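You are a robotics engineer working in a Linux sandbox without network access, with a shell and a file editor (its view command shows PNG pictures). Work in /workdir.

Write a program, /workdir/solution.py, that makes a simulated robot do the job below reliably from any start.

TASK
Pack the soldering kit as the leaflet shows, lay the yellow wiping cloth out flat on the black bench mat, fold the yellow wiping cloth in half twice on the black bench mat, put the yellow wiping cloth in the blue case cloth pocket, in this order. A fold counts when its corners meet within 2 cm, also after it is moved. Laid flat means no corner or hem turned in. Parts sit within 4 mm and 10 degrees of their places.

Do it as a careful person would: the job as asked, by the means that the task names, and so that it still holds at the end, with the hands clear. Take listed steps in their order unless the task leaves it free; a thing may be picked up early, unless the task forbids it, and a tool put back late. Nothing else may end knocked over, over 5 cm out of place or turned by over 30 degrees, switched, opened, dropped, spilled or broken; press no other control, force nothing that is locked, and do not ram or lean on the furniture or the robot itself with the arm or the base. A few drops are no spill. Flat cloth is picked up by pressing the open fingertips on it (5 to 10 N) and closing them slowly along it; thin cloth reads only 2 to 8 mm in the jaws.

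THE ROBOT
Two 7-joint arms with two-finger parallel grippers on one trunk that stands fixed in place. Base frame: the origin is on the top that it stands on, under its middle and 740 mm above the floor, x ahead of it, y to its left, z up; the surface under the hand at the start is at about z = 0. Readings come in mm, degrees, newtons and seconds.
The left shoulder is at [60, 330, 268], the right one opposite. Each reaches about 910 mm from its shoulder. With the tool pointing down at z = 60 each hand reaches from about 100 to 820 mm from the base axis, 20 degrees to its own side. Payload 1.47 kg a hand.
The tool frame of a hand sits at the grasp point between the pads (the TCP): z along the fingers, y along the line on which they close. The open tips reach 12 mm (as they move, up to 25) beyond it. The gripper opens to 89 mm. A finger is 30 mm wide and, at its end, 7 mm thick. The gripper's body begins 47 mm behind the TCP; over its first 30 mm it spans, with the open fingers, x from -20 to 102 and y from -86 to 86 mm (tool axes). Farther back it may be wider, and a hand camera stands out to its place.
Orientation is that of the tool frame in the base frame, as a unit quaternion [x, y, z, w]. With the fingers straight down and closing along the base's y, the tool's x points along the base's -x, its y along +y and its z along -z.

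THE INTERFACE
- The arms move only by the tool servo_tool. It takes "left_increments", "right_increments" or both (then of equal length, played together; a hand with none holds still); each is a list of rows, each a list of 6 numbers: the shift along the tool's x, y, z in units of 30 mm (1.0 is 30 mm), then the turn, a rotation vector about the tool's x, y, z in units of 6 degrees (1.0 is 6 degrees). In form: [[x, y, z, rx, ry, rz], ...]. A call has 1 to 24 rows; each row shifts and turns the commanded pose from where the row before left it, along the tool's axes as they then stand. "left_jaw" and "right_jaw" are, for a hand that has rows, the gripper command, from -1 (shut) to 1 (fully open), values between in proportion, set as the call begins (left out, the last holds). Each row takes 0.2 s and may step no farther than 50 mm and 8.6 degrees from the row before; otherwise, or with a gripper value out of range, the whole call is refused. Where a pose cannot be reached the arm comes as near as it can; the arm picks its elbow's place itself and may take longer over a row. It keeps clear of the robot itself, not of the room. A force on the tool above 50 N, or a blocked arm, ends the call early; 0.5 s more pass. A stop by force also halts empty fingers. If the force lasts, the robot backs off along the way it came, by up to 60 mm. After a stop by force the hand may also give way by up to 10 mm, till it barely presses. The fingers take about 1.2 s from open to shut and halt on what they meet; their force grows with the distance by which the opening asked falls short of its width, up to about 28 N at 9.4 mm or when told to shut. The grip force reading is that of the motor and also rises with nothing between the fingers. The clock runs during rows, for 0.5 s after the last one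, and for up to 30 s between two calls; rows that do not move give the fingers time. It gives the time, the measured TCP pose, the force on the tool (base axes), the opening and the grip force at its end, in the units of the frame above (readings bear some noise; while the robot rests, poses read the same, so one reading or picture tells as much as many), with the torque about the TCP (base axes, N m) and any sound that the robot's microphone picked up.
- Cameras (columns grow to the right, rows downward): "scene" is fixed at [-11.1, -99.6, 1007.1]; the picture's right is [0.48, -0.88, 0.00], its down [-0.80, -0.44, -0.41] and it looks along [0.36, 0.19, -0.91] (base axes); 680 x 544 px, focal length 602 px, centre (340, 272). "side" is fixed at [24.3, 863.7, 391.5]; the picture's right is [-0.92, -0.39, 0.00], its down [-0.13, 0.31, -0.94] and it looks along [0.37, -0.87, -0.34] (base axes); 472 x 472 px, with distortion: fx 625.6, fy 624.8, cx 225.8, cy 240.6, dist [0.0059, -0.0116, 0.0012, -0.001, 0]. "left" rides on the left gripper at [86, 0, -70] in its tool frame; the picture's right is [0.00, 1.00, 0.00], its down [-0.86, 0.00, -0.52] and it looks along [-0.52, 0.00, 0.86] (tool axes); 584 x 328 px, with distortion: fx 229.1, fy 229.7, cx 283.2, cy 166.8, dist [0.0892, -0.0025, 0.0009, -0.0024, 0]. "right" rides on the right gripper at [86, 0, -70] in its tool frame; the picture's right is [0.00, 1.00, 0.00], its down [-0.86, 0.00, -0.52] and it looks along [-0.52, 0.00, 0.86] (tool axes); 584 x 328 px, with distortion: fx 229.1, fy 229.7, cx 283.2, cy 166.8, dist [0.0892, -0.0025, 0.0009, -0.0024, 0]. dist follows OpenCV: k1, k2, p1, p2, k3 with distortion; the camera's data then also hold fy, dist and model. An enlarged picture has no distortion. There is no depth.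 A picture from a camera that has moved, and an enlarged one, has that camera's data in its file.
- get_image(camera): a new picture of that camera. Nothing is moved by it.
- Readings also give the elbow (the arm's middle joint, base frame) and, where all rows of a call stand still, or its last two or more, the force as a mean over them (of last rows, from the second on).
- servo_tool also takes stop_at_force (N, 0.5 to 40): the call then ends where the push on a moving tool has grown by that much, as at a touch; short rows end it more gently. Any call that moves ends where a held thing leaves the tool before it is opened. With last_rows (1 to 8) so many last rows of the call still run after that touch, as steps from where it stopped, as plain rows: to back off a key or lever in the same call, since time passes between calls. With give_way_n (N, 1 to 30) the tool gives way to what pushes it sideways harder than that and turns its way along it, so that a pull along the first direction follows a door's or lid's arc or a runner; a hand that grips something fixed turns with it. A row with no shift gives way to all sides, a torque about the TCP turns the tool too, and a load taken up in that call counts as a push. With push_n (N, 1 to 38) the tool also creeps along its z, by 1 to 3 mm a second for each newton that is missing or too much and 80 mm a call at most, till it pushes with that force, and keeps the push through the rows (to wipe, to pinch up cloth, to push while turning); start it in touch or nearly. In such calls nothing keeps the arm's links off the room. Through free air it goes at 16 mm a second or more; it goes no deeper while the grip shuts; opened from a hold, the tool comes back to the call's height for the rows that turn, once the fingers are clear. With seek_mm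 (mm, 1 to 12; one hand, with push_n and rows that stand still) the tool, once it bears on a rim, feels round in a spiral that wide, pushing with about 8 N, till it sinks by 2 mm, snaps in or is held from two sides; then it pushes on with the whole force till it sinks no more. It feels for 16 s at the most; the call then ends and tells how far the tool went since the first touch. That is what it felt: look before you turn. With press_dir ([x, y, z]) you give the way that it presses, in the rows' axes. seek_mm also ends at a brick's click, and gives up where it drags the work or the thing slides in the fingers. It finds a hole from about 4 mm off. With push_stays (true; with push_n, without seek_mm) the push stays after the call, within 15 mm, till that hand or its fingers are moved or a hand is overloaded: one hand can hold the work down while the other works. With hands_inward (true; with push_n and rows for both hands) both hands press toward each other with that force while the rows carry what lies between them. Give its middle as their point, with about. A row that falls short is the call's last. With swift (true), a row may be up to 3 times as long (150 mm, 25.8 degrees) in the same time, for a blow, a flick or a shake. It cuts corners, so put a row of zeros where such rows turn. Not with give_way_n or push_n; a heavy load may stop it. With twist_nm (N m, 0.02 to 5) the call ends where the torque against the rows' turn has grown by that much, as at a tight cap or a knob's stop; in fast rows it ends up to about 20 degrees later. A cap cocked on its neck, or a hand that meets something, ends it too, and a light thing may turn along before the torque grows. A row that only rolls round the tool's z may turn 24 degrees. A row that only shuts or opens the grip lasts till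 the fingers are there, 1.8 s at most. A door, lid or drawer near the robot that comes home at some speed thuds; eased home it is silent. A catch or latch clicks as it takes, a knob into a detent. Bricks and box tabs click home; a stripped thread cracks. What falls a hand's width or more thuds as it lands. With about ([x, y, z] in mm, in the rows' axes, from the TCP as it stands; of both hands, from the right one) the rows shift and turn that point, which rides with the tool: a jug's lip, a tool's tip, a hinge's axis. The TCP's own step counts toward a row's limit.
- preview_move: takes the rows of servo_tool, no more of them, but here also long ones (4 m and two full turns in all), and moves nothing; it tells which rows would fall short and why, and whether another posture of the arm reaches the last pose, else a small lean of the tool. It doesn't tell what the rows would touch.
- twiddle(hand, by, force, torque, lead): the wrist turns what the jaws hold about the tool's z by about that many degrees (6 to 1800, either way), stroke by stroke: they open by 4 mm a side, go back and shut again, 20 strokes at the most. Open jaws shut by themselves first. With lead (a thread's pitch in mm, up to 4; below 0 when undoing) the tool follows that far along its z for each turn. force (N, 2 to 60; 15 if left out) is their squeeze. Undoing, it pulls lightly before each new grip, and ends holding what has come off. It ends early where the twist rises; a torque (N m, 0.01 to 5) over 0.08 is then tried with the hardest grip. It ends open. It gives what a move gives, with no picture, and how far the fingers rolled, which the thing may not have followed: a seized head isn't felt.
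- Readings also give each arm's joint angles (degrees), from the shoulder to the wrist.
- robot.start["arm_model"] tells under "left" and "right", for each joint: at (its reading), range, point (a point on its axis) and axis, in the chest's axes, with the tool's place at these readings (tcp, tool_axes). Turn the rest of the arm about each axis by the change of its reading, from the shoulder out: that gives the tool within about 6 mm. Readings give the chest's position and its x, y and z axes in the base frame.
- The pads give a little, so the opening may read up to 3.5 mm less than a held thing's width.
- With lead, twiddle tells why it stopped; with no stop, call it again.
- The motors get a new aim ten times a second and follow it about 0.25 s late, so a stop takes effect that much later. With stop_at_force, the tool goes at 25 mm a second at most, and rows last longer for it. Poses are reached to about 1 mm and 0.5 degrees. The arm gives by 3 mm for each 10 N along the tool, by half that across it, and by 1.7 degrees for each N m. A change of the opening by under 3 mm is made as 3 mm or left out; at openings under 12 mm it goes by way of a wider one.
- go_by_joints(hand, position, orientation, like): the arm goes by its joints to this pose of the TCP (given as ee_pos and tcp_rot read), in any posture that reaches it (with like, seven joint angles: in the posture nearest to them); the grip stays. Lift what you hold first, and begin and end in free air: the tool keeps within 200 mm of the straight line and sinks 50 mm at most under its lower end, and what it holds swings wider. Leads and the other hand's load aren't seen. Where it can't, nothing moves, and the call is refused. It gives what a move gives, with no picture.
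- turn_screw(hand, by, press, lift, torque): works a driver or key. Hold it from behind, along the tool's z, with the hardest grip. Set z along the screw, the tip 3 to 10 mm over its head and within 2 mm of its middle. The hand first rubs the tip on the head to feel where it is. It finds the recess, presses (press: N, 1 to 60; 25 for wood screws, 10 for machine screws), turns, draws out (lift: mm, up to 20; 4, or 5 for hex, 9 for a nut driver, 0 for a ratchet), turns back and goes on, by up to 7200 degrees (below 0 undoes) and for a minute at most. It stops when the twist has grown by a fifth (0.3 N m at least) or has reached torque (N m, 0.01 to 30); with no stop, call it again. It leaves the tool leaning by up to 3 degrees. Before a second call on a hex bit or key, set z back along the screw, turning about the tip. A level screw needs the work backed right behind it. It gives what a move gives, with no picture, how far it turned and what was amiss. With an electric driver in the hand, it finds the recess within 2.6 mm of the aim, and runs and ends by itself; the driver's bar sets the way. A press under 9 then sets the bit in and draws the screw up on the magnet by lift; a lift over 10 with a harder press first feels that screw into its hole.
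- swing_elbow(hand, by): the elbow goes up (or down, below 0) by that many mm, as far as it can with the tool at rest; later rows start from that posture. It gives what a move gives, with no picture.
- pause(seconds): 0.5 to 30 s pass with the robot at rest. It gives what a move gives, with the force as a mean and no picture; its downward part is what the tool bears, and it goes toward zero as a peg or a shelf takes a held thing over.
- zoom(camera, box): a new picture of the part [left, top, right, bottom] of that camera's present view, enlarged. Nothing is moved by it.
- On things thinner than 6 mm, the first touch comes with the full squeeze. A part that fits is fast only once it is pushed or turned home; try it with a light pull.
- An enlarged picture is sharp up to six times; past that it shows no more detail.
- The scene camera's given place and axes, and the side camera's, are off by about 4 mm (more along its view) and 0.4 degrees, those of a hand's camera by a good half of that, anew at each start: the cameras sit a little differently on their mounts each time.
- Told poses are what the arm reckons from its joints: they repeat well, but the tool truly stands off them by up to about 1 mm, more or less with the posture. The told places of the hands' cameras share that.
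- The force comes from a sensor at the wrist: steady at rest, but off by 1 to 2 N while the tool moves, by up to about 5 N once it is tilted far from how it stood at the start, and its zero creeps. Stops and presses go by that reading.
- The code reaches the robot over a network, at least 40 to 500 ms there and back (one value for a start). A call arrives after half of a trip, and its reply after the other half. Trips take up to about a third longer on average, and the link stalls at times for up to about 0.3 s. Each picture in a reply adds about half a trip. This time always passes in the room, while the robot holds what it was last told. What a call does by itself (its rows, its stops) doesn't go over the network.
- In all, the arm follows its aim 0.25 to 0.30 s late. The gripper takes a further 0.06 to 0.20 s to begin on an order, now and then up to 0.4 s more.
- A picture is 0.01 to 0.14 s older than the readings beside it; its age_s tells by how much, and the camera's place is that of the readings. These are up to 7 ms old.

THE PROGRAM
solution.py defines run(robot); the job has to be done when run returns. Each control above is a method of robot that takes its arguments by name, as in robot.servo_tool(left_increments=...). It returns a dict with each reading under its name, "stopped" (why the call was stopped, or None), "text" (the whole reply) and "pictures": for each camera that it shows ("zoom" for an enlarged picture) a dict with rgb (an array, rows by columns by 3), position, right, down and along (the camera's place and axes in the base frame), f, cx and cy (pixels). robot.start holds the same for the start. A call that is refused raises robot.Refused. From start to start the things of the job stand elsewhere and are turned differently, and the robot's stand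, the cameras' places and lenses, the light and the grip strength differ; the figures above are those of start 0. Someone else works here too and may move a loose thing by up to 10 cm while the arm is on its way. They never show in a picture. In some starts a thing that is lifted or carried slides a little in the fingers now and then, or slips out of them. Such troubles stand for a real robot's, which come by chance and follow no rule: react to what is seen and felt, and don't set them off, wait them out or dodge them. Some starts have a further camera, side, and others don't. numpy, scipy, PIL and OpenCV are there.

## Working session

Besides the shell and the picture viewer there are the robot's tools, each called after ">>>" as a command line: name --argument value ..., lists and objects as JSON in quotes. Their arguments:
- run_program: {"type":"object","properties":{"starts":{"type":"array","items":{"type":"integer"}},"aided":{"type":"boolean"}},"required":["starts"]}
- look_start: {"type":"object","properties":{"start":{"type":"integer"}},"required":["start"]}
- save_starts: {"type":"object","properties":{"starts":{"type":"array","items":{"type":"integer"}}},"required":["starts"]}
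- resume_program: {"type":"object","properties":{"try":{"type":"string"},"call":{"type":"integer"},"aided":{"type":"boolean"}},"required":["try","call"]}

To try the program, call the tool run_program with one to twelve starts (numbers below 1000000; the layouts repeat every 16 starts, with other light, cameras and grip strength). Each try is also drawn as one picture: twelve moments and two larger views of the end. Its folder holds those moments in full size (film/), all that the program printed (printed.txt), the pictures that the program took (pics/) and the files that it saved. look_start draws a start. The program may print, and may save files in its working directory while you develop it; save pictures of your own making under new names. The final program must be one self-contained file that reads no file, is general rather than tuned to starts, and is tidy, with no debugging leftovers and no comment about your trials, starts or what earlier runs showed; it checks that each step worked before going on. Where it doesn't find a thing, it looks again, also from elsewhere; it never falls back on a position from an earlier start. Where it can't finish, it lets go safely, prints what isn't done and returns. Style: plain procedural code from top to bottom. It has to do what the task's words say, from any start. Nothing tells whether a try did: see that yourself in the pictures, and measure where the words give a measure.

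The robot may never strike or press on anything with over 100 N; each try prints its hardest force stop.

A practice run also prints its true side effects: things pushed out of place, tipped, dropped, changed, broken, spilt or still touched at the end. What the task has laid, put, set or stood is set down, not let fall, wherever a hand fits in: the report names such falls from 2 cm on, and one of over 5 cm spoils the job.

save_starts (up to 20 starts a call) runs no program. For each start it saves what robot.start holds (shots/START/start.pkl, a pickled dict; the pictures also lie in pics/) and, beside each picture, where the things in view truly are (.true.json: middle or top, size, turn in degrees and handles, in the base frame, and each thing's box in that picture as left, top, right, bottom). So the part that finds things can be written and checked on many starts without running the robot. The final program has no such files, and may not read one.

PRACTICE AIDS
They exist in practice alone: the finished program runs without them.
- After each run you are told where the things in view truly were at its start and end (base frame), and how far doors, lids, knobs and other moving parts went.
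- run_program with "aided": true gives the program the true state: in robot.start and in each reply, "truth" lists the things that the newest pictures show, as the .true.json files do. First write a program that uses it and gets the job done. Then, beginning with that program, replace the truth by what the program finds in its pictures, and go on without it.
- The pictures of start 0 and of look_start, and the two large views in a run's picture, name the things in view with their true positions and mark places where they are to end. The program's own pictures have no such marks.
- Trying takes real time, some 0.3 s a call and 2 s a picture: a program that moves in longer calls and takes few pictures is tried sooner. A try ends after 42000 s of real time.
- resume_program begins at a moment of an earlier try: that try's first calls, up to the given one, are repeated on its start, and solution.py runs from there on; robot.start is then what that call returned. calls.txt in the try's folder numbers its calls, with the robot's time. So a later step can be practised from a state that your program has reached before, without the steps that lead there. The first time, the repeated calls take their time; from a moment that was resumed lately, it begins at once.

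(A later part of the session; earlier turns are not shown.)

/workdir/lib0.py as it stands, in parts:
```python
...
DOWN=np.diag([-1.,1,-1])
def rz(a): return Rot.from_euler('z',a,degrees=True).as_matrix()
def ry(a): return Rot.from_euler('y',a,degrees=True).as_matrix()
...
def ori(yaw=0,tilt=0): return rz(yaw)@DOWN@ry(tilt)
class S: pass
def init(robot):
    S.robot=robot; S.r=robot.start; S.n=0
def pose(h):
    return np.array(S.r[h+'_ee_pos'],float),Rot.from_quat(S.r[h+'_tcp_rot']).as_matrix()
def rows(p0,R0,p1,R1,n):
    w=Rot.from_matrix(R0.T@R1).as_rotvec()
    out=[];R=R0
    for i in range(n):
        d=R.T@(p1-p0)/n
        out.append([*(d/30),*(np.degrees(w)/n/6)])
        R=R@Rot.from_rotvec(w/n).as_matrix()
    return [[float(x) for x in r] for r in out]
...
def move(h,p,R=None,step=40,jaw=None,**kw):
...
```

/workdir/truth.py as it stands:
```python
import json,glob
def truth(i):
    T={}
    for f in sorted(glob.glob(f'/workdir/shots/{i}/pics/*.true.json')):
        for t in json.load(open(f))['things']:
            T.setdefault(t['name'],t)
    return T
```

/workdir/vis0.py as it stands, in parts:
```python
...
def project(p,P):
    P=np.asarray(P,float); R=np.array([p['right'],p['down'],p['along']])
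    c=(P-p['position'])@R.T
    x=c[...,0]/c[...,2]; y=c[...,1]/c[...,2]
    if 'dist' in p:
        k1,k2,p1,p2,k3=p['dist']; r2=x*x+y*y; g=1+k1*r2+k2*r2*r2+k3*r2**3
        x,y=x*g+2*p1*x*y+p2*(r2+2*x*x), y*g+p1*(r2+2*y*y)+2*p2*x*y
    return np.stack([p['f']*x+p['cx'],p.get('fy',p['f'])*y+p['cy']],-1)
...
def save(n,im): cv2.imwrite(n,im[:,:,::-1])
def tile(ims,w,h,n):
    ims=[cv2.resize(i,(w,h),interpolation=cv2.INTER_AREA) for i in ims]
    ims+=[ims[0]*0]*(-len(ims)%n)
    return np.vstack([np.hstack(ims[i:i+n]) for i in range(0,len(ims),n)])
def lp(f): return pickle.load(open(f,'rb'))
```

View /workdir/v/a.png

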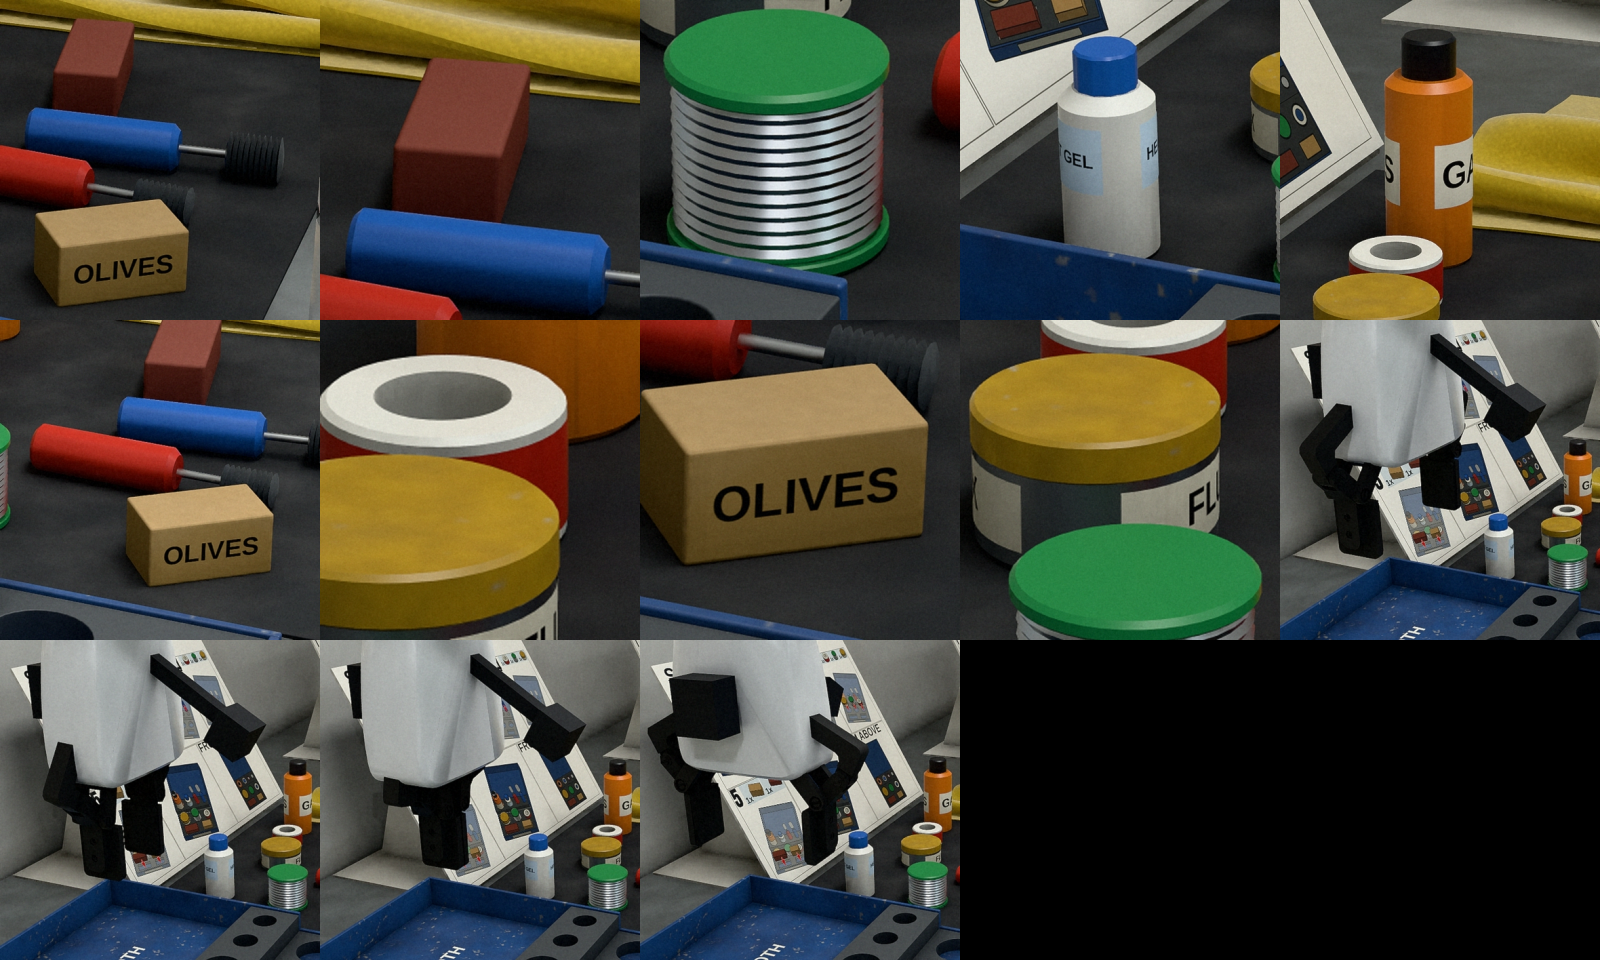

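View /workdir/v/b.png

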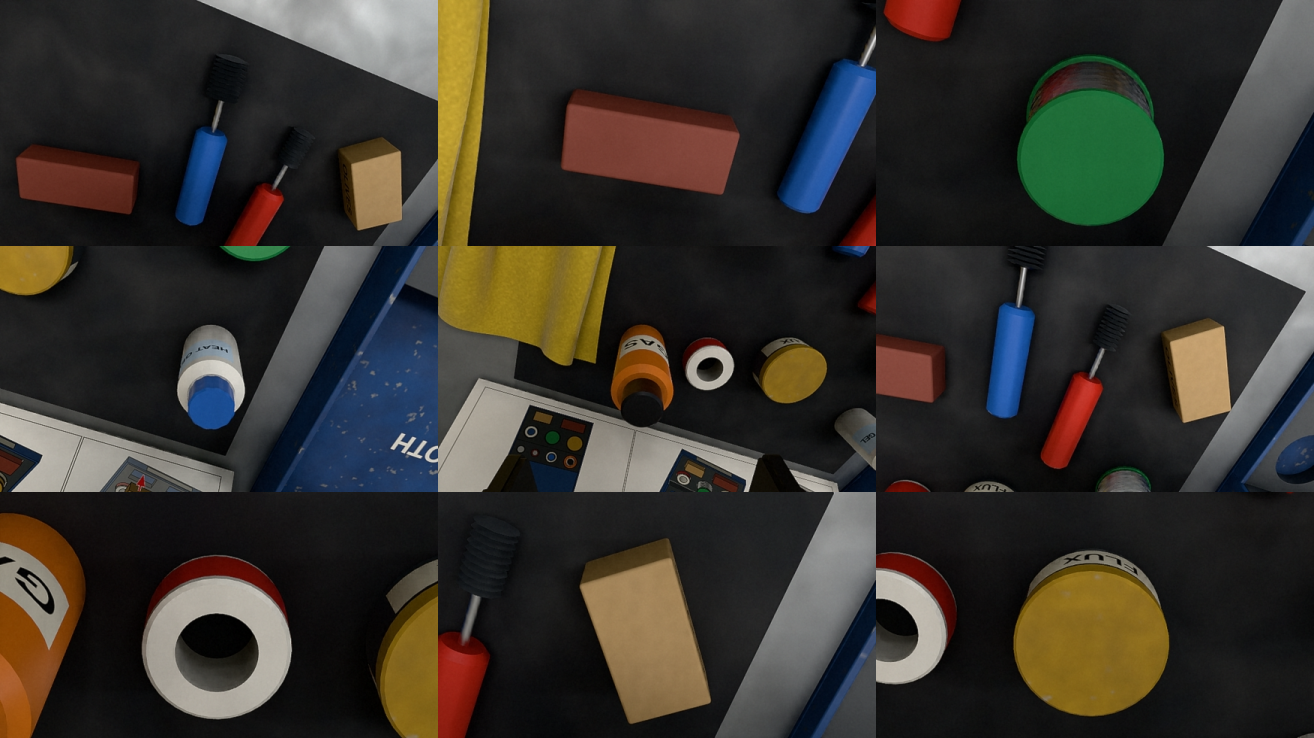

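```bash
cd /workdir; cat > fitcase.py <<'E'
from vis0 import *
from scipy.optimize import least_squares
from scipy.spatial.transform import Rotation as Rot
from scipy.ndimage import map_coordinates, gaussian_filter1d
import sys
sets=[('runs/004_start0/',['h0','h1','h2','h3','h4','h5'],['s0','s1'])]
def corrected(p,d):
    R=np.array([p['right'],p['down'],p['along']]); q=dict(p)
    q['position']=p['position']+d[:3]@R
    R2=Rot.from_rotvec(np.radians(d[3:6])).as_matrix().T@R
    q['right'],q['down'],q['along']=R2; return q
# geometry
g0=np.array([-32,75,21, -32,14,17.7, -32,-37,12, -32,-80,12.3, -94,70,27, -94,-3,24.3, -94,-71,21.5, -150,49,17.5,40.5, -150,-54,17.5,29.5, 20, 106,-4,-176,38],float)
def model(g):
    P=[];N=[]
    zl=g[29]; zh=38
    a=np.linspace(0,2*np.pi,40,endpoint=False); u=np.c_[np.cos(a),np.sin(a),0*a]
    for i in range(7):
        x,y,r=g[3*i:3*i+3]; P.append([x,y,zh if i<4 else zl]+r*u); N.append(u)
    t=np.linspace(-.8,.8,12)
    for i in range(2):
        x,y,hx,hy=g[21+4*i:25+4*i]
        for s in(-1,1):
            P.append(np.c_[x+s*hx+0*t,y+t*hy,zl+0*t]); N.append(np.tile([s,0,0],(12,1)))
            P.append(np.c_[x+t*hx,y+s*hy+0*t,zl+0*t]); N.append(np.tile([0,s,0],(12,1)))
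    for s in(-1,1):
        P.append(np.c_[-32+t*25,s*g[30]+0*t,zh+0*t]); N.append(np.tile([0,-s,0],(12,1)))
        P.append(np.c_[-125+t*50,s*g[30]+0*t,zl+0*t]); N.append(np.tile([0,-s,0],(12,1)))
    P.append(np.c_[g[31]+0*t,t*110,zh+0*t]); N.append(np.tile([-1,0,0],(12,1)))
    P.append(np.c_[g[32]+0*t,t*110,zl+0*t]); N.append(np.tile([1,0,0],(12,1)))
    return np.vstack(P)+[345,330,0],np.vstack(N).astype(float)
def foam(rgb):
    f=cv2.GaussianBlur(rgb.astype(np.float32),(0,0),0.8); R,G,B=f[...,0],f[...,1],f[...,2]
    return np.maximum(R-0.6*np.maximum(B-R,0),12)
d,hs,ss=sets[0]
views=[(lp(d+n+'.pkl')[0],0) for n in hs]+[(lp(d+n+'.pkl')[0],1) for n in ss]
F=[foam(p['rgb']) for p,_ in views]
x=np.r_[g0,np.zeros(12),np.zeros(3*len(hs))]
def cam(x,k):
    p,c=views[k]; q=corrected(p,x[34+6*c:40+6*c])
    if c==0: q['position']=q['position']+x[46+3*k:49+3*k]
    return q
for reach in (9,6,4,2.5,1.5,1.5):
    P,N=model(x[:34]); obs=[]
    for k in range(len(views)):
        q=cam(x,k); t=np.linspace(-reach,reach,61)
        uv=project(q,P[:,None]+N[:,None]*t[None,:,None])
        H,W=F[k].shape; ok=((uv>2)&(uv<[W-2,H-2])).all((1,2))
        v=map_coordinates(F[k],[uv[...,1]-.5,uv[...,0]-.5],order=1)
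        gr=gaussian_filter1d(v,0.35/(t[1]-t[0]),axis=1,order=1)/(t[1]-t[0])
        j=gr.argmax(1); ok&=(j>0)&(j<60)&(gr.max(1)>6)
        e=uv[np.arange(len(P)),j]; T=np.cross(N,[0,0,1]); tt=project(q,P+T)-project(q,P); tt/=np.linalg.norm(tt,axis=1)[:,None]
        n=np.c_[-tt[:,1],tt[:,0]]; sc=np.abs(((project(q,P+N)-project(q,P))*n).sum(1))
        obs.append((ok,e,n/sc[:,None]))
    def res(x):
        P,N=model(x[:34]); out=[]
        for k,(ok,e,n) in enumerate(obs): out.append(((project(cam(x,k),P)-e)*n).sum(1)[ok])
        return np.r_[np.concatenate(out),x[34:40]/[3,3,3,.3,.3,.3]*.3,x[40:46]/[5,5,8,.4,.4,.4]*.3,x[46:]*2,(x[32]+176)*30,(x[33]-38)]
    s=least_squares(res,x,loss='soft_l1',f_scale=reach/8); x=s.x
    print(reach,np.median(np.abs(s.fun)).round(3),[int(o[0].sum()) for o in obs])
np.set_printoptions(precision=2,suppress=True,linewidth=150)
print(x[:21].reshape(7,3),x[21:29].reshape(2,4),x[29:34],x[34:46].reshape(2,6),x[46:].reshape(-1,3),sep='\n')
pickle.dump(x,open('v/fit0.pkl','wb'))
E
python3 fitcase.py
```

```text
9 0.156 [374, 284, 402, 436, 448, 448, 448, 448]
6 0.102 [382, 308, 412, 436, 448, 446, 448, 448]
4 0.121 [382, 311, 412, 437, 447, 444, 448, 448]
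2.5 0.09 [382, 314, 412, 438, 445, 443, 448, 448]
1.5 0.095 [382, 312, 412, 438, 445, 441, 448, 448]
1.5 0.099 [382, 312, 412, 438, 445, 441, 448, 448]
[[-29.87  74.34  21.58]
 [-29.83  13.09  18.4 ]
 [-29.79 -38.15  12.35]
 [-29.76 -82.42  12.32]
 [-92.07  70.28  27.59]
 [-92.05  -4.05  24.79]
 [-92.02 -73.41  22.28]]
[[-149.42   48.08   17.61   40.68]
 [-149.36  -55.43   17.64   29.66]]
[  19.74  106.01   -3.   -176.     38.  ]
[[-0.34 -1.85 -1.33  0.11  0.02  0.12]
 [-0.09  1.36 -8.45  0.13  0.36 -0.1 ]]
[[-0.53  0.02 -0.31]
 [ 0.16  0.15 -0.57]
 [-0.21  0.28  0.16]
 [-0.12 -0.17  0.39]
 [-0.49  1.04 -0.06]
 [ 0.17  0.39  0.18]]
```

```bash
cd /workdir
cat > exp.py <<'E'
def prev(h,way):
    p0,R0=pose(h); rr=[]
    for p,R in way:
        p=np.array(p,float); rr+=rows(p0,R0,p,R,3); p0,R0=p,R
    t=S.robot.preview_move(**{h+'_increments':rr})['text']
    if 'short' not in t: return 'OK'
    s='body' if 'body' in t else 'self' if 'meet' in t else 'j'+t.split('joint ')[1].split(' at')[0].replace(', ','') if 'joint ' in t else 'far'
    return s+('*' if 'another posture' in t else '')+t.split('short by ')[1].split('.')[0]
def run(robot):
    init(robot)
    move('right',[330,-480,340],ori())
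    move('left',[330,150,200],ori(45))
    print(robot.preview_move(left_increments=[[0,0,1,0,0,0]]))
    for dy in (100,0,-100,-200):
        for n,(x,y,z),os in [('can',(-30,74,84),[(0,0),(90,0)]),('bottle',(-30,13,70),[(0,0),(90,0)]),
            ('tin',(-92,70,46),[(0,0),(0,-10),(15,0),(0,10)]),('reel',(-92,-4,52),[(0,0),(0,-10),(15,0),(0,10)]),('spool',(-92,-73,46),[(0,0),(0,-10),(15,0),(0,10)]),
            ('block',(-149,48,46),[(90,0),(90,20),(90,35),(90,-20),(0,25),(0,35)]),('box',(-149,-55,46),[(90,0),(90,20),(90,-20),(0,25),(0,35)])]:
            p=np.array([345+x,330+dy+y,z]); 
            print('L',dy,n,[(o,prev('left',[(p+[0,0,50],ori(*o)),(p,ori(*o))])) for o in os])
    move('left',[330,600,340],ori(45))
    move('right',[330,-100,200],ori(-45))
    for dy in (100,0,-100,-200):
        for n,(x,y,z),os in [('can',(-30,74,84),[(-90,0),(-90,30)]),('red',(-30,-38,62),[(-90,65),(-120,65),(-60,65)]),('blue',(-30,-82,62),[(-90,65),(-120,65),(-60,65)]),
            ('tin',(-92,70,46),[(0,0)]),('reel',(-92,-4,52),[(0,0)]),('spool',(-92,-73,46),[(0,0)]),
            ('block',(-149,48,46),[(-90,0),(-90,20),(-90,35)]),('box',(-149,-55,46),[(-90,0),(-90,20),(-90,35)])]:
            p=np.array([345+x,330+dy+y,z]); 
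            print('R',dy,n,[(o,prev('right',[(p+[0,0,50],ori(*o)),(p,ori(*o))])) for o in os])
E
cat lib0.py exp.py > solution.py
```

```text
(no output)
```

>>> run_program --starts '[0]'

```text
start 0: the program ran to its end; ended at 81 s after 181 calls; force stops 0; side effects: none; picture: runs/005_start0/film.png
truly, at the start (base frame, mm): orange gas can middle [416.0, -84.0, 55.0], turned -84.0 degrees; heat gel bottle middle [418.0, 152.0, 40.0], turned -45.0 degrees; red fitting brush middle [262.0, 80.0, 13.0], turned -93.0 degrees; blue fitting brush middle [235.0, 25.0, 13.0], turned -85.0 degrees; small flux tin middle [388.0, 42.0, 18.0], turned 101.0 degrees; green solder reel middle [335.0, 143.0, 23.0], turned 116.0 degrees; red tape spool middle [408.0, -26.0, 14.0], turned -177.0 degrees; brown abrasive block middle [288.0, -53.0, 15.0], turned -81.0 degrees; small olive box middle [221.0, 145.0, 16.0], turned 37.0 degrees; yellow wiping cloth middle [309.0, -221.0, 6.0], its own corners [[175.0, -148.0, 3.0], [168.0, -327.0, 1.0], [441.0, -354.0, 1.0], [446.0, -119.0, 4.0]], 64% lying open; black bench mat top [322.0, 0.0, 2.0], turned 90.0 degrees; blue case cloth pocket top [431.0, 330.0, 4.0], turned 90.0 degrees; soldering kit leaflet middle [595.0, -10.0, 133.0], turned -90.0 degrees; yellow pipe tail middle [363.0, -386.0, 49.0], turned 90.0 degrees; blue pipe tail middle [311.0, -386.0, 49.0], turned 90.0 degrees; blue soldering case middle [345.0, 330.0, 19.0], turned -90.0 degrees
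truly, at the end (base frame, mm): orange gas can middle [416.0, -84.0, 55.0], turned -84.0 degrees; heat gel bottle middle [418.0, 152.0, 40.0], turned -45.0 degrees; red fitting brush middle [262.0, 80.0, 13.0], turned -93.0 degrees; blue fitting brush middle [235.0, 25.0, 13.0], turned -85.0 degrees; small flux tin middle [388.0, 42.0, 18.0], turned 101.0 degrees; green solder reel middle [335.0, 143.0, 23.0], turned 116.0 degrees; red tape spool middle [408.0, -26.0, 14.0], turned -177.0 degrees; brown abrasive block middle [288.0, -53.0, 15.0], turned -81.0 degrees; small olive box middle [221.0, 145.0, 16.0], turned 37.0 degrees; yellow wiping cloth middle [309.0, -221.0, 6.0], its own corners [[175.0, -148.0, 3.0], [168.0, -327.0, 1.0], [441.0, -354.0, 1.0], [446.0, -119.0, 4.0]], 64% lying open; black bench mat top [322.0, 0.0, 2.0], turned 90.0 degrees; blue case cloth pocket top [431.0, 330.0, 4.0], turned 90.0 degrees; soldering kit leaflet middle [595.0, -10.0, 133.0], turned -90.0 degrees; blue pipe tail middle [311.0, -386.0, 49.0], turned 90.0 degrees; yellow pipe tail middle [363.0, -386.0, 49.0], turned 90.0 degrees; red pipe tail middle [259.0, -386.0, 49.0], turned 90.0 degrees
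0, 0), 'OK'), ((90, 0), 'OK')]
L -200 bottle [((0, 0), 'OK'), ((90, 0), 'OK')]
L -200 tin [((0, 0), 'OK'), ((0, -10), 'OK'), ((15, 0), 'OK'), ((0, 10), 'OK')]
L -200 reel [((0, 0), 'OK'), ((0, -10), 'OK'), ((15, 0), 'OK'), ((0, 10), 'OK')]
L -200 spool [((0, 0), 'OK'), ((0, -10), 'OK'), ((15, 0), 'OK'), ((0, 10), 'OK')]
L -200 block [((90, 0), 'OK'), ((90, 20), 'j24*8'), ((90, 35), 'j24*25'), ((90, -20), 'OK'), ((0, 25), 'OK'), ((0, 35), 'OK')]
L -200 box [((90, 0), 'OK'), ((90, 20), 'OK'), ((90, -20), 'OK'), ((0, 25), 'OK'), ((0, 35), 'OK')]
left -> [330. 600. 340.] err [ 0.5  1.4 -2.7] ang 0.7 q [35.5, -44.2, -54.9, 114.8, -34.2, 93.8, -147.5] F [-0.2, -0.2, 0.1] op 88.8
right -> [ 330. -100.  200.] err [ 0.  -0.9  0.7] ang 0.1 q [61.2, -21.9, -19.5, 142.0, -8.4, 59.1, -87.6] F [0.1, 0.3, 0.0] op 88.8
R 100 can [((-90, 0), 'far173'), ((-90, 30), 'far55')]
R 100 red [((-90, 65), 'OK'), ((-120, 65), 'OK'), ((-60, 65), 'OK')]
R 100 blue [((-90, 65), 'OK'), ((-120, 65), 'OK'), ((-60, 65), 'OK')]
R 100 tin [((0, 0), 'far148')]
R 100 reel [((0, 0), 'far69')]
R 100 spool [((0, 0), 'OK')]
R 100 block [((-90, 0), 'far113'), ((-90, 20), 'far21'), ((-90, 35), 'OK')]
R 100 box [((-90, 0), 'body62'), ((-90, 20), 'body51'), ((-90, 35), 'body43')]
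R 0 can [((-90, 0), 'far69'), ((-90, 30), 'OK')]
R 0 red [((-90, 65), 'OK'), ((-120, 65), 'OK'), ((-60, 65), 'OK')]
R 0 blue [((-90, 65), 'OK'), ((-120, 65), 'OK'), ((-60, 65), 'OK')]
R 0 tin [((0, 0), 'far39')]
R 0 reel [((0, 0), 'OK')]
R 0 spool [((0, 0), 'OK')]
R 0 block [((-90, 0), 'body64'), ((-90, 20), 'body53'), ((-90, 35), 'body46')]
R 0 box [((-90, 0), 'body3'), ((-90, 20), 'OK'), ((-90, 35), 'OK')]
R -100 can [((-90, 0), 'OK'), ((-90, 30), 'OK')]
R -100 red [((-90, 65), 'OK'), ((-120, 65), 'OK'), ((-60, 65), 'OK')]
R -100 blue [((-90, 65), 'OK'), ((-120, 65), 'OK'), ((-60, 65), 'OK')]
R -100 tin [((0, 0), 'OK')]
R -100 reel [((0, 0), 'OK')]
R -100 spool [((0, 0), 'OK')]
R -100 block [((-90, 0), 'body5'), ((-90, 20), 'OK'), ((-90, 35), 'OK')]
R -100 box [((-90, 0), 'OK'), ((-90, 20), 'OK'), ((-90, 35), 'OK')]
R -200 can [((-90, 0), 'OK'), ((-90, 30), 'OK')]
R -200 red [((-90, 65), 'OK'), ((-120, 65), 'OK'), ((-60, 65), 'OK')]
R -200 blue [((-90, 65), 'OK'), ((-120, 65), 'OK'), ((-60, 65), 'OK')]
R -200 tin [((0, 0), 'OK')]
R -200 reel [((0, 0), 'OK')]
R -200 spool [((0, 0), 'OK')]
R -200 block [((-90, 0), 'OK'), ((-90, 20), 'OK'), ((-90, 35), 'OK')]
R -200 box [((-90, 0), 'OK'), ((-90, 20), 'OK'), ((-90, 35), 'OK')]
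```

```bash
cd /workdir; cat runs/005_start0/printed.txt | tr -d "'" | sed 's/), /)/g; s/, /,/g'| head -34; tail -2 runs/005_start0/calls.txt
```

```text
right -> [ 330. -480.  340.] err [-1.  -0.6 -0.8] ang 0.1 q [50.8,-61.2,-43.4,124.8,-38.3,104.3,-164.8] F [-0.1,0.4,0.2] op 88.8
left -> [330. 150. 200.] err [0.1 0.6 0. ] ang 0.4 q [50.5,-28.0,-15.5,147.1,-8.6,60.4,-93.7] F [0.0,-0.1,0.0] op 88.8
{stopped: None,text: every row is in reach,every row is in reach: ,pictures: {}}
L 100 can [((0,0)OK)((90,0)OK)]
L 100 bottle [((0,0)OK)((90,0)OK)]
L 100 tin [((0,0)OK)((0,-10)OK)((15,0)OK)((0,10)OK)]
L 100 reel [((0,0)OK)((0,-10)OK)((15,0)OK)((0,10)OK)]
L 100 spool [((0,0)OK)((0,-10)j2418)((15,0)OK)((0,10)OK)]
L 100 block [((90,0)OK)((90,20)OK)((90,35)OK)((90,-20)j24*20)((0,25)OK)((0,35)OK)]
L 100 box [((90,0)body35)((90,20)OK)((90,-20)body41)((0,25)OK)((0,35)OK)]
L 0 can [((0,0)OK)((90,0)OK)]
L 0 bottle [((0,0)OK)((90,0)OK)]
L 0 tin [((0,0)OK)((0,-10)j24*9)((15,0)OK)((0,10)OK)]
L 0 reel [((0,0)OK)((0,-10)j2415)((15,0)OK)((0,10)OK)]
L 0 spool [((0,0)OK)((0,-10)j24*7)((15,0)OK)((0,10)OK)]
L 0 block [((90,0)body34)((90,20)OK)((90,35)OK)((90,-20)body41)((0,25)OK)((0,35)OK)]
L 0 box [((90,0)j2410)((90,20)j2420)((90,-20)OK)((0,25)OK)((0,35)OK)]
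L -100 can [((0,0)OK)((90,0)OK)]
L -100 bottle [((0,0)OK)((90,0)OK)]
L -100 tin [((0,0)OK)((0,-10)j24*16)((15,0)OK)((0,10)OK)]
L -100 reel [((0,0)OK)((0,-10)OK)((15,0)OK)((0,10)OK)]
L -100 spool [((0,0)OK)((0,-10)OK)((15,0)OK)((0,10)OK)]
L -100 block [((90,0)j2413)((90,20)j2420)((90,35)body25)((90,-20)OK)((0,25)OK)((0,35)OK)]
L -100 box [((90,0)OK)((90,20)j24*7)((90,-20)OK)((0,25)OK)((0,35)OK)]
L -200 can [((0,0)OK)((90,0)OK)]
L -200 bottle [((0,0)OK)((90,0)OK)]
L -200 tin [((0,0)OK)((0,-10)OK)((15,0)OK)((0,10)OK)]
L -200 reel [((0,0)OK)((0,-10)OK)((15,0)OK)((0,10)OK)]
L -200 spool [((0,0)OK)((0,-10)OK)((15,0)OK)((0,10)OK)]
L -200 block [((90,0)OK)((90,20)j24*8)((90,35)j24*25)((90,-20)OK)((0,25)OK)((0,35)OK)]
L -200 box [((90,0)OK)((90,20)OK)((90,-20)OK)((0,25)OK)((0,35)OK)]
left -> [330. 600. 340.] err [ 0.5  1.4 -2.7] ang 0.7 q [35.5,-44.2,-54.9,114.8,-34.2,93.8,-147.5] F [-0.2,-0.2,0.1] op 88.8
right -> [ 330. -100.  200.] err [ 0.  -0.9  0.7] ang 0.1 q [61.2,-21.9,-19.5,142.0,-8.4,59.1,-87.6] F [0.1,0.3,0.0] op 88.8
R 100 can [((-90,0)far173)((-90,30)far55)]
180 80.6 s preview_move
181 81.0 s preview_move
```

```bash
cd /workdir
cat > col.py <<'E'
from vis0 import *
from truth import truth
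def gains(rgb):
    f=rgb.reshape(-1,3)[::7].astype(float); m=f.max(1); g=np.ones(3)
    for lim in (.35,.12,.08):
        h=f*g; ok=(h.max(1)-h.min(1)<lim*h.max(1))&(m>60)&(m<240)
        g=np.median(f[ok].mean(1,keepdims=True)/f[ok],0)
    return g
out={}
for i in range(16):
    s=pickle.load(open(f'shots/{i}/start.pkl','rb')); T=truth(i)
    for cam in('scene','left','right'):
        p=s['pictures'][cam]; g=gains(p['rgb']); im=cv2.blur(p['rgb'].astype(np.float32),(3,3))*g.astype(np.float32)
        hsv=cv2.cvtColor(im/255,cv2.COLOR_RGB2HSV)
        if i<6: print(cam,g.round(2),end=' ')
        vis={t['name'] for t in json.load(open(f'shots/{i}/pics/000_{cam}.true.json'))['things']}
        for n,t in T.items():
            if n not in vis or 'pipe' in n or 'leaf' in n or 'case' in n and 'pocket' not in n: continue
            c=np.array(t.get('centre',t.get('top')),float)
            if 'foot_top_z' in t: c[2]=t['foot_top_z'][1]-2
            if 'gas' in n: c[2]=70; c[0]-=18
            if 'brush' in n: c[0]+=25; c[2]=15
            if 'spool' in n: c[0]+=15
            if 'pocket' in n: c[0]-=40
            if 'mat' in n: c[0]-=130;c[1]-=150
            u,v=project(p,c).astype(int)
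            if 0<=v<hsv.shape[0] and 0<=u<hsv.shape[1]:
                h=hsv[v,u].copy(); h[0]=(h[0]+60)%360-60; out.setdefault(n,[]).append(h*[1,100,255])
print()
for n,a in out.items():
    a=np.array(a); print(n,len(a),*[np.percentile(a[:,k],[8,25,50,75,92]).round().astype(int) for k in range(3)])
E
python3 col.py
```

```text
scene [0.99 0.99 1.02] left [0.98 0.99 1.03] right [0.98 0.99 1.04] scene [0.95 0.98 1.08] left [0.97 0.97 1.06] right [0.85 1.   1.21] scene [0.98 0.99 1.02] left [0.94 1.   1.08] right [0.97 0.99 1.05] scene [0.97 0.99 1.05] left [0.96 0.98 1.07] right [0.98 0.97 1.06] scene [0.97 0.98 1.05] left [0.97 0.98 1.06] right [0.97 0.98 1.06] scene [0.98 0.99 1.04] left [0.95 0.98 1.08] right [0.87 1.   1.19] 
orange gas can 40 [24 28 29 30 31] [22 79 91 97 98] [113 141 151 164 180]
heat gel bottle 33 [215 216 217 218 219] [65 72 80 83 85] [130 144 156 162 188]
red fitting brush 31 [3 5 6 7 7] [69 79 86 89 92] [124 141 163 171 186]
blue fitting brush 30 [214 215 216 218 220] [67 75 82 86 90] [105 128 145 169 177]
small flux tin 40 [41 43 43 43 44] [63 74 78 79 82] [137 146 153 165 179]
green solder reel 39 [137 138 140 141 143] [60 66 72 75 78] [101 113 118 129 135]
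red tape spool 32 [ 20  26  36  48 225] [ 1  2  4  6 14] [ 50 122 194 211 236]
brown abrasive block 19 [ 9 10 11 12 13] [58 59 61 63 68] [106 112 120 127 138]
small olive box 19 [34 35 35 36 36] [43 44 46 48 49] [142 151 161 177 192]
yellow wiping cloth 30 [46 47 47 48 48] [69 74 78 80 86] [ 99 120 148 175 190]
black bench mat 16 [32 41 46 48 70] [ 6 12 41 77 85] [ 29  35  96 137 161]
blue case cloth pocket 33 [217 218 219 219 221] [55 58 60 64 66] [ 97 104 110 117 128]
```

```bash
mkdir -p /workdir/src; cd /workdir; cat > src/a_head.py <<'E'
"""Packs the soldering kit, lays the wiping cloth flat, folds it twice and stows it.

Lengths are in mm and angles in degrees. A thing's pose is a 4 x 4 matrix. A hand's
stance is (x, y, z, yaw, tilt, roll): at zero the fingers point down and the hand camera
is on the robot's side; a positive tilt raises the camera.
"""
import math

import cv2
import numpy as np
from scipy.ndimage import gaussian_filter1d, map_coordinates
from scipy.optimize import least_squares
from scipy.spatial.transform import Rotation


# ---------------------------------------------------------------- geometry

def turn(axis, degrees):
    return Rotation.from_euler(axis, degrees, degrees=True).as_matrix()


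def frame(place=(0, 0, 0), rotation=np.eye(3)):
    pose = np.eye(4)
    pose[:3, :3], pose[:3, 3] = rotation, place
    return pose


def apply(pose, points):
    return np.asarray(points, float) @ pose[:3, :3].T + pose[:3, 3]


def nudge(step):
    """The pose for a small shift and rotation vector."""
    return frame(step[:3], Rotation.from_rotvec(step[3:], degrees=True).as_matrix())


def heading(pose):
    return math.degrees(math.atan2(pose[1, 0], pose[0, 0]))


def unit(vectors):
    return vectors / (np.linalg.norm(vectors, axis=-1, keepdims=True) + 1e-9)


def lattice(*axes):
    return np.stack(np.meshgrid(*axes, indexing='ij'), -1).reshape(-1, len(axes)).astype(float)


def lathe(*rings):
    """Vertices of a round body from its (height, radius) rings."""
    a = np.linspace(0, 2 * np.pi, 32, endpoint=False)
    return np.vstack([np.c_[r * np.cos(a), r * np.sin(a), 0 * a + z] for z, r in rings])


def brick(x, y, z):
    """Vertices of a box that stands on the origin."""
    return lattice([-x / 2, x / 2], [-y / 2, y / 2], [0, z])


# ---------------------------------------------------------------- the things of the job

# Each part: its coloured convex pieces, its size, its recess in the case and the height
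# on it that the fingertips reach down to. They are listed in the leaflet's order.
PARTS = {
    'gel bottle': dict(
        pieces=[('blue', lathe((62, 10.3), (75, 10.3), (76, 9.3))),
                ('white', lathe((0, 15.5), (1, 16.5), (57, 16.5), (62, 11)))],
        size=(33, 33, 76), recess=(-29.8, 13.1, 18.4), tips=40),
    'gas can': dict(
        pieces=[('orange', lathe((0, 18.5), (1, 19.5), (84, 19.5), (90, 13)))],
        size=(39, 39, 106), recess=(-29.9, 74.3, 21.5), tips=55),
    'red brush': dict(
        pieces=[('red', lathe((0, 9.5), (2, 11), (69, 11), (72, 9))),
                ('white', lathe((73, 2), (94, 2))), ('black', lathe((95, 9), (120, 9)))],
        size=(22, 22, 120), recess=(-29.8, -38.2, 12.3), tips=45),
    'blue brush': dict(
        pieces=[('blue', lathe((0, 9.5), (2, 11), (69, 11), (72, 9))),
                ('white', lathe((73, 2), (94, 2))), ('black', lathe((95, 11), (120, 11)))],
        size=(22, 22, 120), recess=(-29.8, -82.4, 12.3), tips=45),
    'tape spool': dict(
        pieces=[('white', lathe((22, 20), (23, 20), (24, 19))), ('red', lathe((2, 20), (22, 20)))],
        size=(40, 40, 24), recess=(-92, -73.4, 22.3), tips=12),
    'solder reel': dict(
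        pieces=[('green', lathe((39, 23), (41, 23), (42, 22))), ('green', lathe((0, 23), (3, 23)))],
        size=(46, 46, 42), recess=(-92, -4.1, 24.8), tips=18),
    'flux tin': dict(
        pieces=[('ochre', lathe((23, 25.5), (30, 25.5), (31, 24.5)))],
        size=(51, 51, 31), recess=(-92, 70.3, 27.5), tips=15),
    'olive box': dict(
        pieces=[('tan', brick(32, 56, 28))], size=(32, 56, 28), recess=(-149.4, -55.4, 17.6, 29.7), tips=14),
    'abrasive block': dict(
        pieces=[('brown', brick(32, 78, 26))], size=(32, 78, 26), recess=(-149.4, 48.1, 17.6, 40.7), tips=13),
}
CASE_HALF = (180, 110)
CASE_WALL = 4
CASE_FLOOR = 4
HIGH_FOAM, LOW_FOAM = 38, 20
HIGH_FOAM_X = (-57, -3)
MAT_HALF = (167.5, 190)
MAT_TOP = 2

# Hue, its tolerance, and the least and greatest saturation.
COLOURS = {'orange': (27, 9, .68, 2), 'red': (2, 12, .66, 2), 'brown': (10, 12, .36, .72),
           'tan': (35, 11, .27, .64), 'ochre': (43, 8, .55, 2), 'yellow': (48, 11, .45, 2),
           'green': (140, 28, .38, 2), 'blue': (218, 20, .42, 2)}


def is_round(name):
    return len(PARTS[name]['recess']) == 3


def foam_top(name):
    return HIGH_FOAM if PARTS[name]['recess'][0] > HIGH_FOAM_X[0] else LOW_FOAM


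def seat(name, case):
    """The pose of a part when it sits in its recess."""
    return case @ frame((*PARTS[name]['recess'][:2], CASE_FLOOR))


def hull_of(name):
    """Vertices of the plain solid that encloses a part."""
    x, y, z = PARTS[name]['size']
    return lathe((0, x / 2), (z, x / 2)) if is_round(name) else brick(x, y, z)

E
cat > src/b_vision.py <<'E'

# ---------------------------------------------------------------- pictures

def white_gains(rgb):
    """Channel gains that turn a camera's greys neutral."""
    pixels = rgb.reshape(-1, 3)[::7].astype(float) + 1
    gains = np.ones(3)
    for share in (50, 40, 30):
        lit = pixels[(pixels.max(1) > 60) & (pixels.max(1) < 245)]
        tint = np.ptp(lit * gains, axis=1) / lit.max(1)
        grey = lit[tint <= np.percentile(tint, share)]
        gains = np.median(grey.mean(1, keepdims=True) / grey, 0)
    return gains


def prepare(picture, gains, mount):
    """A view: the picture in neutral colours, with its camera's corrected pose."""
    view = {key: picture[key] for key in ('f', 'cx', 'cy')}
    view['fy'] = picture.get('fy', picture['f'])
    view['dist'] = picture.get('dist', np.zeros(5))
    axes = np.column_stack([picture['right'], picture['down'], picture['along']])
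    view['pose'] = frame(picture['position'], axes) @ mount
    view['rgb'] = cv2.GaussianBlur((picture['rgb'] * gains).astype(np.float32), (0, 0), 0.8)
    view['masks'] = {}
    return view


def project(view, points, camera=None):
    camera = view['pose'] if camera is None else camera
    local = (np.asarray(points, float) - camera[:3, 3]) @ camera[:3, :3]
    depth = np.maximum(local[..., 2], 1)
    x, y = np.clip(local[..., 0] / depth, -3, 3), np.clip(local[..., 1] / depth, -3, 3)
    k1, k2, p1, p2, k3 = view['dist']
    r2 = x * x + y * y
    radial = 1 + r2 * (k1 + r2 * (k2 + r2 * k3))
    u = x * radial + 2 * p1 * x * y + p2 * (r2 + 2 * x * x)
    v = y * radial + p1 * (r2 + 2 * y * y) + 2 * p2 * x * y
    return np.stack([view['f'] * u + view['cx'], view['fy'] * v + view['cy']], -1)


def in_view(view, pixels, margin=2):
    return ((pixels > margin) & (pixels < np.array(view['rgb'].shape[1::-1]) - margin)).all(-1)


def pixels_per_mm(view, points):
    return view['f'] / np.maximum((points - view['pose'][:3, 3]) @ view['pose'][:3, 2], 20)


def ramp(value, middle, width):
    return np.clip((value - middle) / width + 0.5, 0, 1)


def mask(view, colour):
    """How much each pixel has the colour; a clear difference amounts to about 1."""
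    if colour not in view['masks']:
        rgb = view['rgb']
        top, low = rgb.max(2), rgb.min(2)
        if colour == 'white':
            value = np.log(low + 10) / 1.3
        elif colour == 'black':
            value = -np.log(top + 10) / 1.3
        elif colour == 'not foam':
            red = rgb[..., 0] - 0.6 * np.maximum(rgb[..., 2] - rgb[..., 0], 0)
            value = -np.sqrt(np.maximum(red, 14)) / 3.5
        else:
            hue, tolerance, least, most = COLOURS[colour]
            off = np.abs((cv2.cvtColor(rgb, cv2.COLOR_RGB2HSV)[..., 0] - hue + 180) % 360 - 180)
            saturation = (top - low) / (top + 6)
            value = ramp(-off, -tolerance, 6) * ramp(saturation, least, .2) * ramp(-saturation, -most, .08)
        view['masks'][colour] = value.astype(np.float32)
    return view['masks'][colour]


def sample(image, pixels):
    return map_coordinates(image, [pixels[..., 1] - .5, pixels[..., 0] - .5], order=1, mode='nearest')


def bench_map(view, image, corner, shape, step, height):
    """The picture laid onto a level plane: rows run along x and columns along y."""
    points = lattice(np.arange(shape[0]) * step + corner[0], np.arange(shape[1]) * step + corner[1], [height])
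    pixels = project(view, points)
    return (sample(image, pixels) * in_view(view, pixels)).reshape(shape).astype(np.float32)


def cover(view, solids):
    """The pixels that these convex solids hide."""
    hidden = np.zeros(view['rgb'].shape[:2], np.float32)
    for vertices in solids:
        cv2.fillConvexPoly(hidden, cv2.convexHull(project(view, vertices).astype(np.int32)), 1)
    return hidden


# ---------------------------------------------------------------- fitting models to edges

def outline(view, pose, vertices):
    """Points along a convex solid's outline (own frame), with outward normals in the picture."""
    pixels = project(view, apply(pose, vertices)).astype(np.float32)
    ring = cv2.convexHull(pixels, returnPoints=False)[:, 0]
    ring = np.r_[ring, ring[0]]
    along = np.r_[0, np.cumsum(np.linalg.norm(np.diff(vertices[ring], axis=0), axis=1))]
    marks = np.arange(1, along[-1], 2.0)
    points, ahead = (np.column_stack([np.interp(marks + shift, along, axis, period=along[-1])
                                      for axis in vertices[ring].T]) for shift in (-0.2, 0.2))
    here = project(view, apply(pose, points))
    normals = unit(project(view, apply(pose, ahead)) - here) @ [[0, -1], [1, 0]]
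    return points, normals * np.sign(((here - pixels.mean(0)) * normals).sum(1, keepdims=True))


def part_edges(name, hidden=None):
    """A function that lists the part's visible edges as (colour, points, normals)."""
    def edges(view, pose):
        pieces = sorted(PARTS[name]['pieces'],
                        key=lambda piece: np.linalg.norm(apply(pose, piece[1].mean(0)) - view['pose'][:3, 3]))
        found = []
        for index, (colour, vertices) in enumerate(pieces):
            points, normals = outline(view, pose, vertices)
            pixels = project(view, apply(pose, points))
            free = sample(cover(view, [apply(pose, near) for _, near in pieces[:index]]), pixels) < .5
            found.append((colour, points[free], normals[free]))
        return found
    return edges


def level_edges(colour, points, outward, solids=()):
    """The same for level edges; outward points away from the colour."""
    def edges(view, pose):
        here = project(view, apply(pose, points))
        normals = unit(project(view, apply(pose, points + np.cross(outward, [0, 0, 1]))) - here) @ [[0, -1], [1, 0]]
        normals *= np.sign(((project(view, apply(pose, points + outward)) - here) * normals).sum(1, keepdims=True))
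        free = sample(cv2.dilate(cover(view, solids), np.ones((7, 7))), here) < .5
        return [(colour, points[free], normals[free])]
    return edges


def rectangle(x, y, half_x, half_y, z, count=10):
    """Points on a level rectangle's sides, and their outward directions."""
    t = np.linspace(-.85, .85, count)
    sides = [(np.c_[0 * t + s, t], [s, 0, 0]) for s in (-1, 1)] + [(np.c_[t, 0 * t + s], [0, s, 0]) for s in (-1, 1)]
    points = np.vstack([np.c_[side * [half_x, half_y] + [x, y], 0 * t + z] for side, _ in sides])
    return points, np.repeat([way for _, way in sides], count, 0).astype(float)


def case_edges(solids=()):
    """The rims of the recesses and of the foam."""
    points, outward = [], []
    for name, part in PARTS.items():
        x, y, *half = part['recess']
        if is_round(name):
            spokes = lathe((0, 1))
            rim = spokes * half[0] + [x, y, foam_top(name)], spokes
        else:
            rim = rectangle(x, y, *half, foam_top(name))
        points.append(rim[0])
        outward.append(rim[1])
    inner_x, inner_y = np.array(CASE_HALF) - CASE_WALL
    step, pocket = HIGH_FOAM_X
    for near, far, z in ((-inner_x, step, LOW_FOAM), (step, pocket, HIGH_FOAM)):
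        rim, ways = rectangle((near + far) / 2, 0, (far - near) / 2, inner_y, z, 14)
        keep = np.abs(rim[:, 0] - step) > 1
        points.append(rim[keep])
        outward.append(-ways[keep])
    return level_edges('not foam', np.vstack(points), np.vstack(outward), solids)


def match_edges(view, pose, edges, reach):
    """Where the picture shows each model edge, within reach (mm) of where it is expected."""
    steps = np.linspace(-1, 1, 41)
    found, expected = [], 0
    for colour, points, normals in edges(view, pose):
        world = apply(pose, points)
        scale = pixels_per_mm(view, world)
        span = np.maximum(reach * scale, 2.5)
        here = project(view, world)
        lines = here[:, None] + normals[:, None] * (span[:, None] * steps)[..., None]
        seen = in_view(view, lines).all(1)
        gap = (normals * np.maximum(1.5, .12 * span)[:, None])[:, None]
        image = mask(view, colour)
        fall = gaussian_filter1d(sample(image, lines - gap) - sample(image, lines + gap), 1.5, axis=1)
        best = (fall * (1 - .3 * steps ** 2)).argmax(1)
        rows = np.arange(len(points))
        good = seen & (fall[rows, best] > .15) & (best > 0) & (best < len(steps) - 1)
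        found.append((points[good], lines[rows, best][good], (normals / scale[:, None])[good]))
        expected += seen.sum()
    return [np.concatenate(column) for column in zip(*found)], expected


def snap(views, edges, pose, freedom, reach, mount_freedom=(0,) * 6):
    """Fits a model to the edges in some views of one camera.

    freedom tells how far the pose may be off along and about its own axes, mount_freedom
    the same for the camera. Returns the pose, the camera's correction and the share of
    the model's edges that the pictures bear out.
    """
    spread = np.r_[freedom, mount_freedom].astype(float)
    free = spread > 0

    def unpack(x):
        step = np.zeros(12)
        step[free] = x * spread[free]
        return pose @ nudge(step[:6]), nudge(step[6:])

    def misfit(x, matches):
        fitted, mount = unpack(x)
        return np.concatenate([((project(view, apply(fitted, points), view['pose'] @ mount) - pixels) * normals).sum(1)
                               for view, ((points, pixels, normals), _) in zip(views, matches)])

    x = np.zeros(free.sum())
    for window in [reach] + [w for w in (10, 7, 5, 3.5, 2.5, 1.5) if w <= reach] + [1.5]:
        fitted, mount = unpack(x)
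        matches = [match_edges({**view, 'pose': view['pose'] @ mount}, fitted, edges, window) for view in views]
        if sum(len(match[0][0]) for match in matches) < 12:
            return pose, np.eye(4), 0.0
        soft = window / 5

        def residuals(x):
            off = misfit(x, matches)
            return np.r_[np.sign(off) * np.sqrt(np.log1p((off / soft) ** 2)), x]
        x = least_squares(residuals, x, diff_step=None, max_nfev=25).x
    tolerance = max(0.7, 0.8 / float(pixels_per_mm(views[0], pose[:3, 3])))
    support = (np.abs(misfit(x, matches)) < tolerance).sum() / max(sum(match[1] for match in matches), 30)
    return (*unpack(x), float(support))

E
cat > dev.py <<'E'
# offline helpers on top of the program's own sources
import glob, pickle, json
for _f in sorted(glob.glob('/workdir/src/[a-y]_*.py')): exec(compile(open(_f).read(),_f,'exec'))
from truth import truth
from vis0 import tile, save, lp, loadpic
np.set_printoptions(precision=2,suppress=True,linewidth=160)
TRUE={'gel bottle':'heat gel bottle','gas can':'orange gas can','red brush':'red fitting brush','blue brush':'blue fitting brush','tape spool':'red tape spool','solder reel':'green solder reel','flux tin':'small flux tin','olive box':'small olive box','abrasive block':'brown abrasive block'}
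def truepose(n,t):
    h=PARTS[n]['size'][2]
    if 'brush' in n: R=turn('z',t['yaw']+90)@turn('y',-90)
    else: R=turn('z',t['yaw']-90)
    return frame(t['centre'],R)@frame((0,0,-h/2))
def overlay(view,edges,pose,im=None,col=(0,255,255)):
    im=np.clip(view['rgb'],0,255).astype(np.uint8) if im is None else im
    for c,P,N in edges(view,pose):
        for u,v in project(view,apply(pose,P)): cv2.circle(im,(int((u-.5)*8),int((v-.5)*8)),6,col,-1,cv2.LINE_AA,3)
    return im
E
cat > t1.py <<'E'
from dev import *
d='runs/004_start0/'; s=pickle.load(open('shots/0/start.pkl','rb')); T=truth(0)
g=white_gains(s['pictures']['left']['rgb'])
views=[prepare(lp(d+f'h{i}.pkl')[0],g,np.eye(4)) for i in (0,2,4)]
case,mount,sup=snap(views,case_edges(),frame((340,334,0)),(20,20,0,0,0,10),10,(3,3,3,.3,.3,.3))
print(case[:3,3],heading(case),mount[:3,3],Rotation.from_matrix(mount[:3,:3]).as_rotvec(degrees=True),sup)
ims=[];ims2=[]
for n,tn in TRUE.items():
    key=tn.split()[0]+tn.split()[-1]
    v=prepare(lp(d+'top_'+key+'.pkl')[0],g,mount); P=truepose(n,T[tn])
    fr=(0,10,10,10,0,0) if 'brush' in n else (10,10,0,0,0,0 if is_round(n) else 10)
    Q,_,sup=snap([v],part_edges(n),P,fr,5)
    Q2,_,sup2=snap([v],part_edges(n),Q,(5,5,5,0,0,fr[5]) if 'brush' not in n else (5,5,5,5,0,0),3)
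    print(n,(Q-P)[:3,3],round(sup,2),(Q2-P)[:3,3],round(sup2,2))
    im=overlay(v,part_edges(n),Q); c=project(v,apply(Q,[0,0,PARTS[n]['size'][2]/2])).astype(int)
    x0=np.clip(c[0]-160,0,584-320); ims.append(im[:320,x0:x0+320])
    v=prepare(lp(d+'side_'+key+'.pkl')[0],white_gains(s['pictures']['side']['rgb']),np.eye(4))
    Q,_,sup=snap([v],part_edges(n),P,(8,0,8,0,0,0) if 'brush' not in n else (8,0,8,0,0,0),10)
    ims2.append(overlay(v,part_edges(n),Q))
save('v/a.png',tile(ims+[ims2[i] for i in(0,1,2,3,5,6)],320,320,5))
E
python3 t1.py
```

```text
[345.59 329.51   0.  ] 0.03754663589776218 [-1.05 -2.22 -1.45] [0.03 0.08 0.11] 0.9934086629001884
gel bottle [1.06 0.24 0.  ] 0.56 [-1.72 -1.34  9.43] 0.96
gas can [ 1.41 -2.15  0.  ] 0.49 [-0.61 -2.36  6.92] 0.65
red brush [3.24 1.44 0.  ] 0.56 [-0.62 -0.53  8.03] 0.72
blue brush [3.35 2.43 0.  ] 0.44 [-1.57  0.18  8.98] 0.51
tape spool [ 1.07 -1.01  0.  ] 0.52 [-2.67 -1.5  11.08] 0.87
solder reel [ 0.82 -0.08  0.  ] 0.56 [-1.12 -1.35  7.29] 0.99
flux tin [ 0.04 -1.45  0.  ] 0.41 [-2.35 -2.07  9.07] 0.99
olive box [ 1.33 -1.22  0.  ] 0.74 [-0.05 -1.6   4.65] 1.0
abrasive block [ 2.1  -0.83  0.  ] 0.96 [ 1.7  -1.04  1.16] 0.99
```

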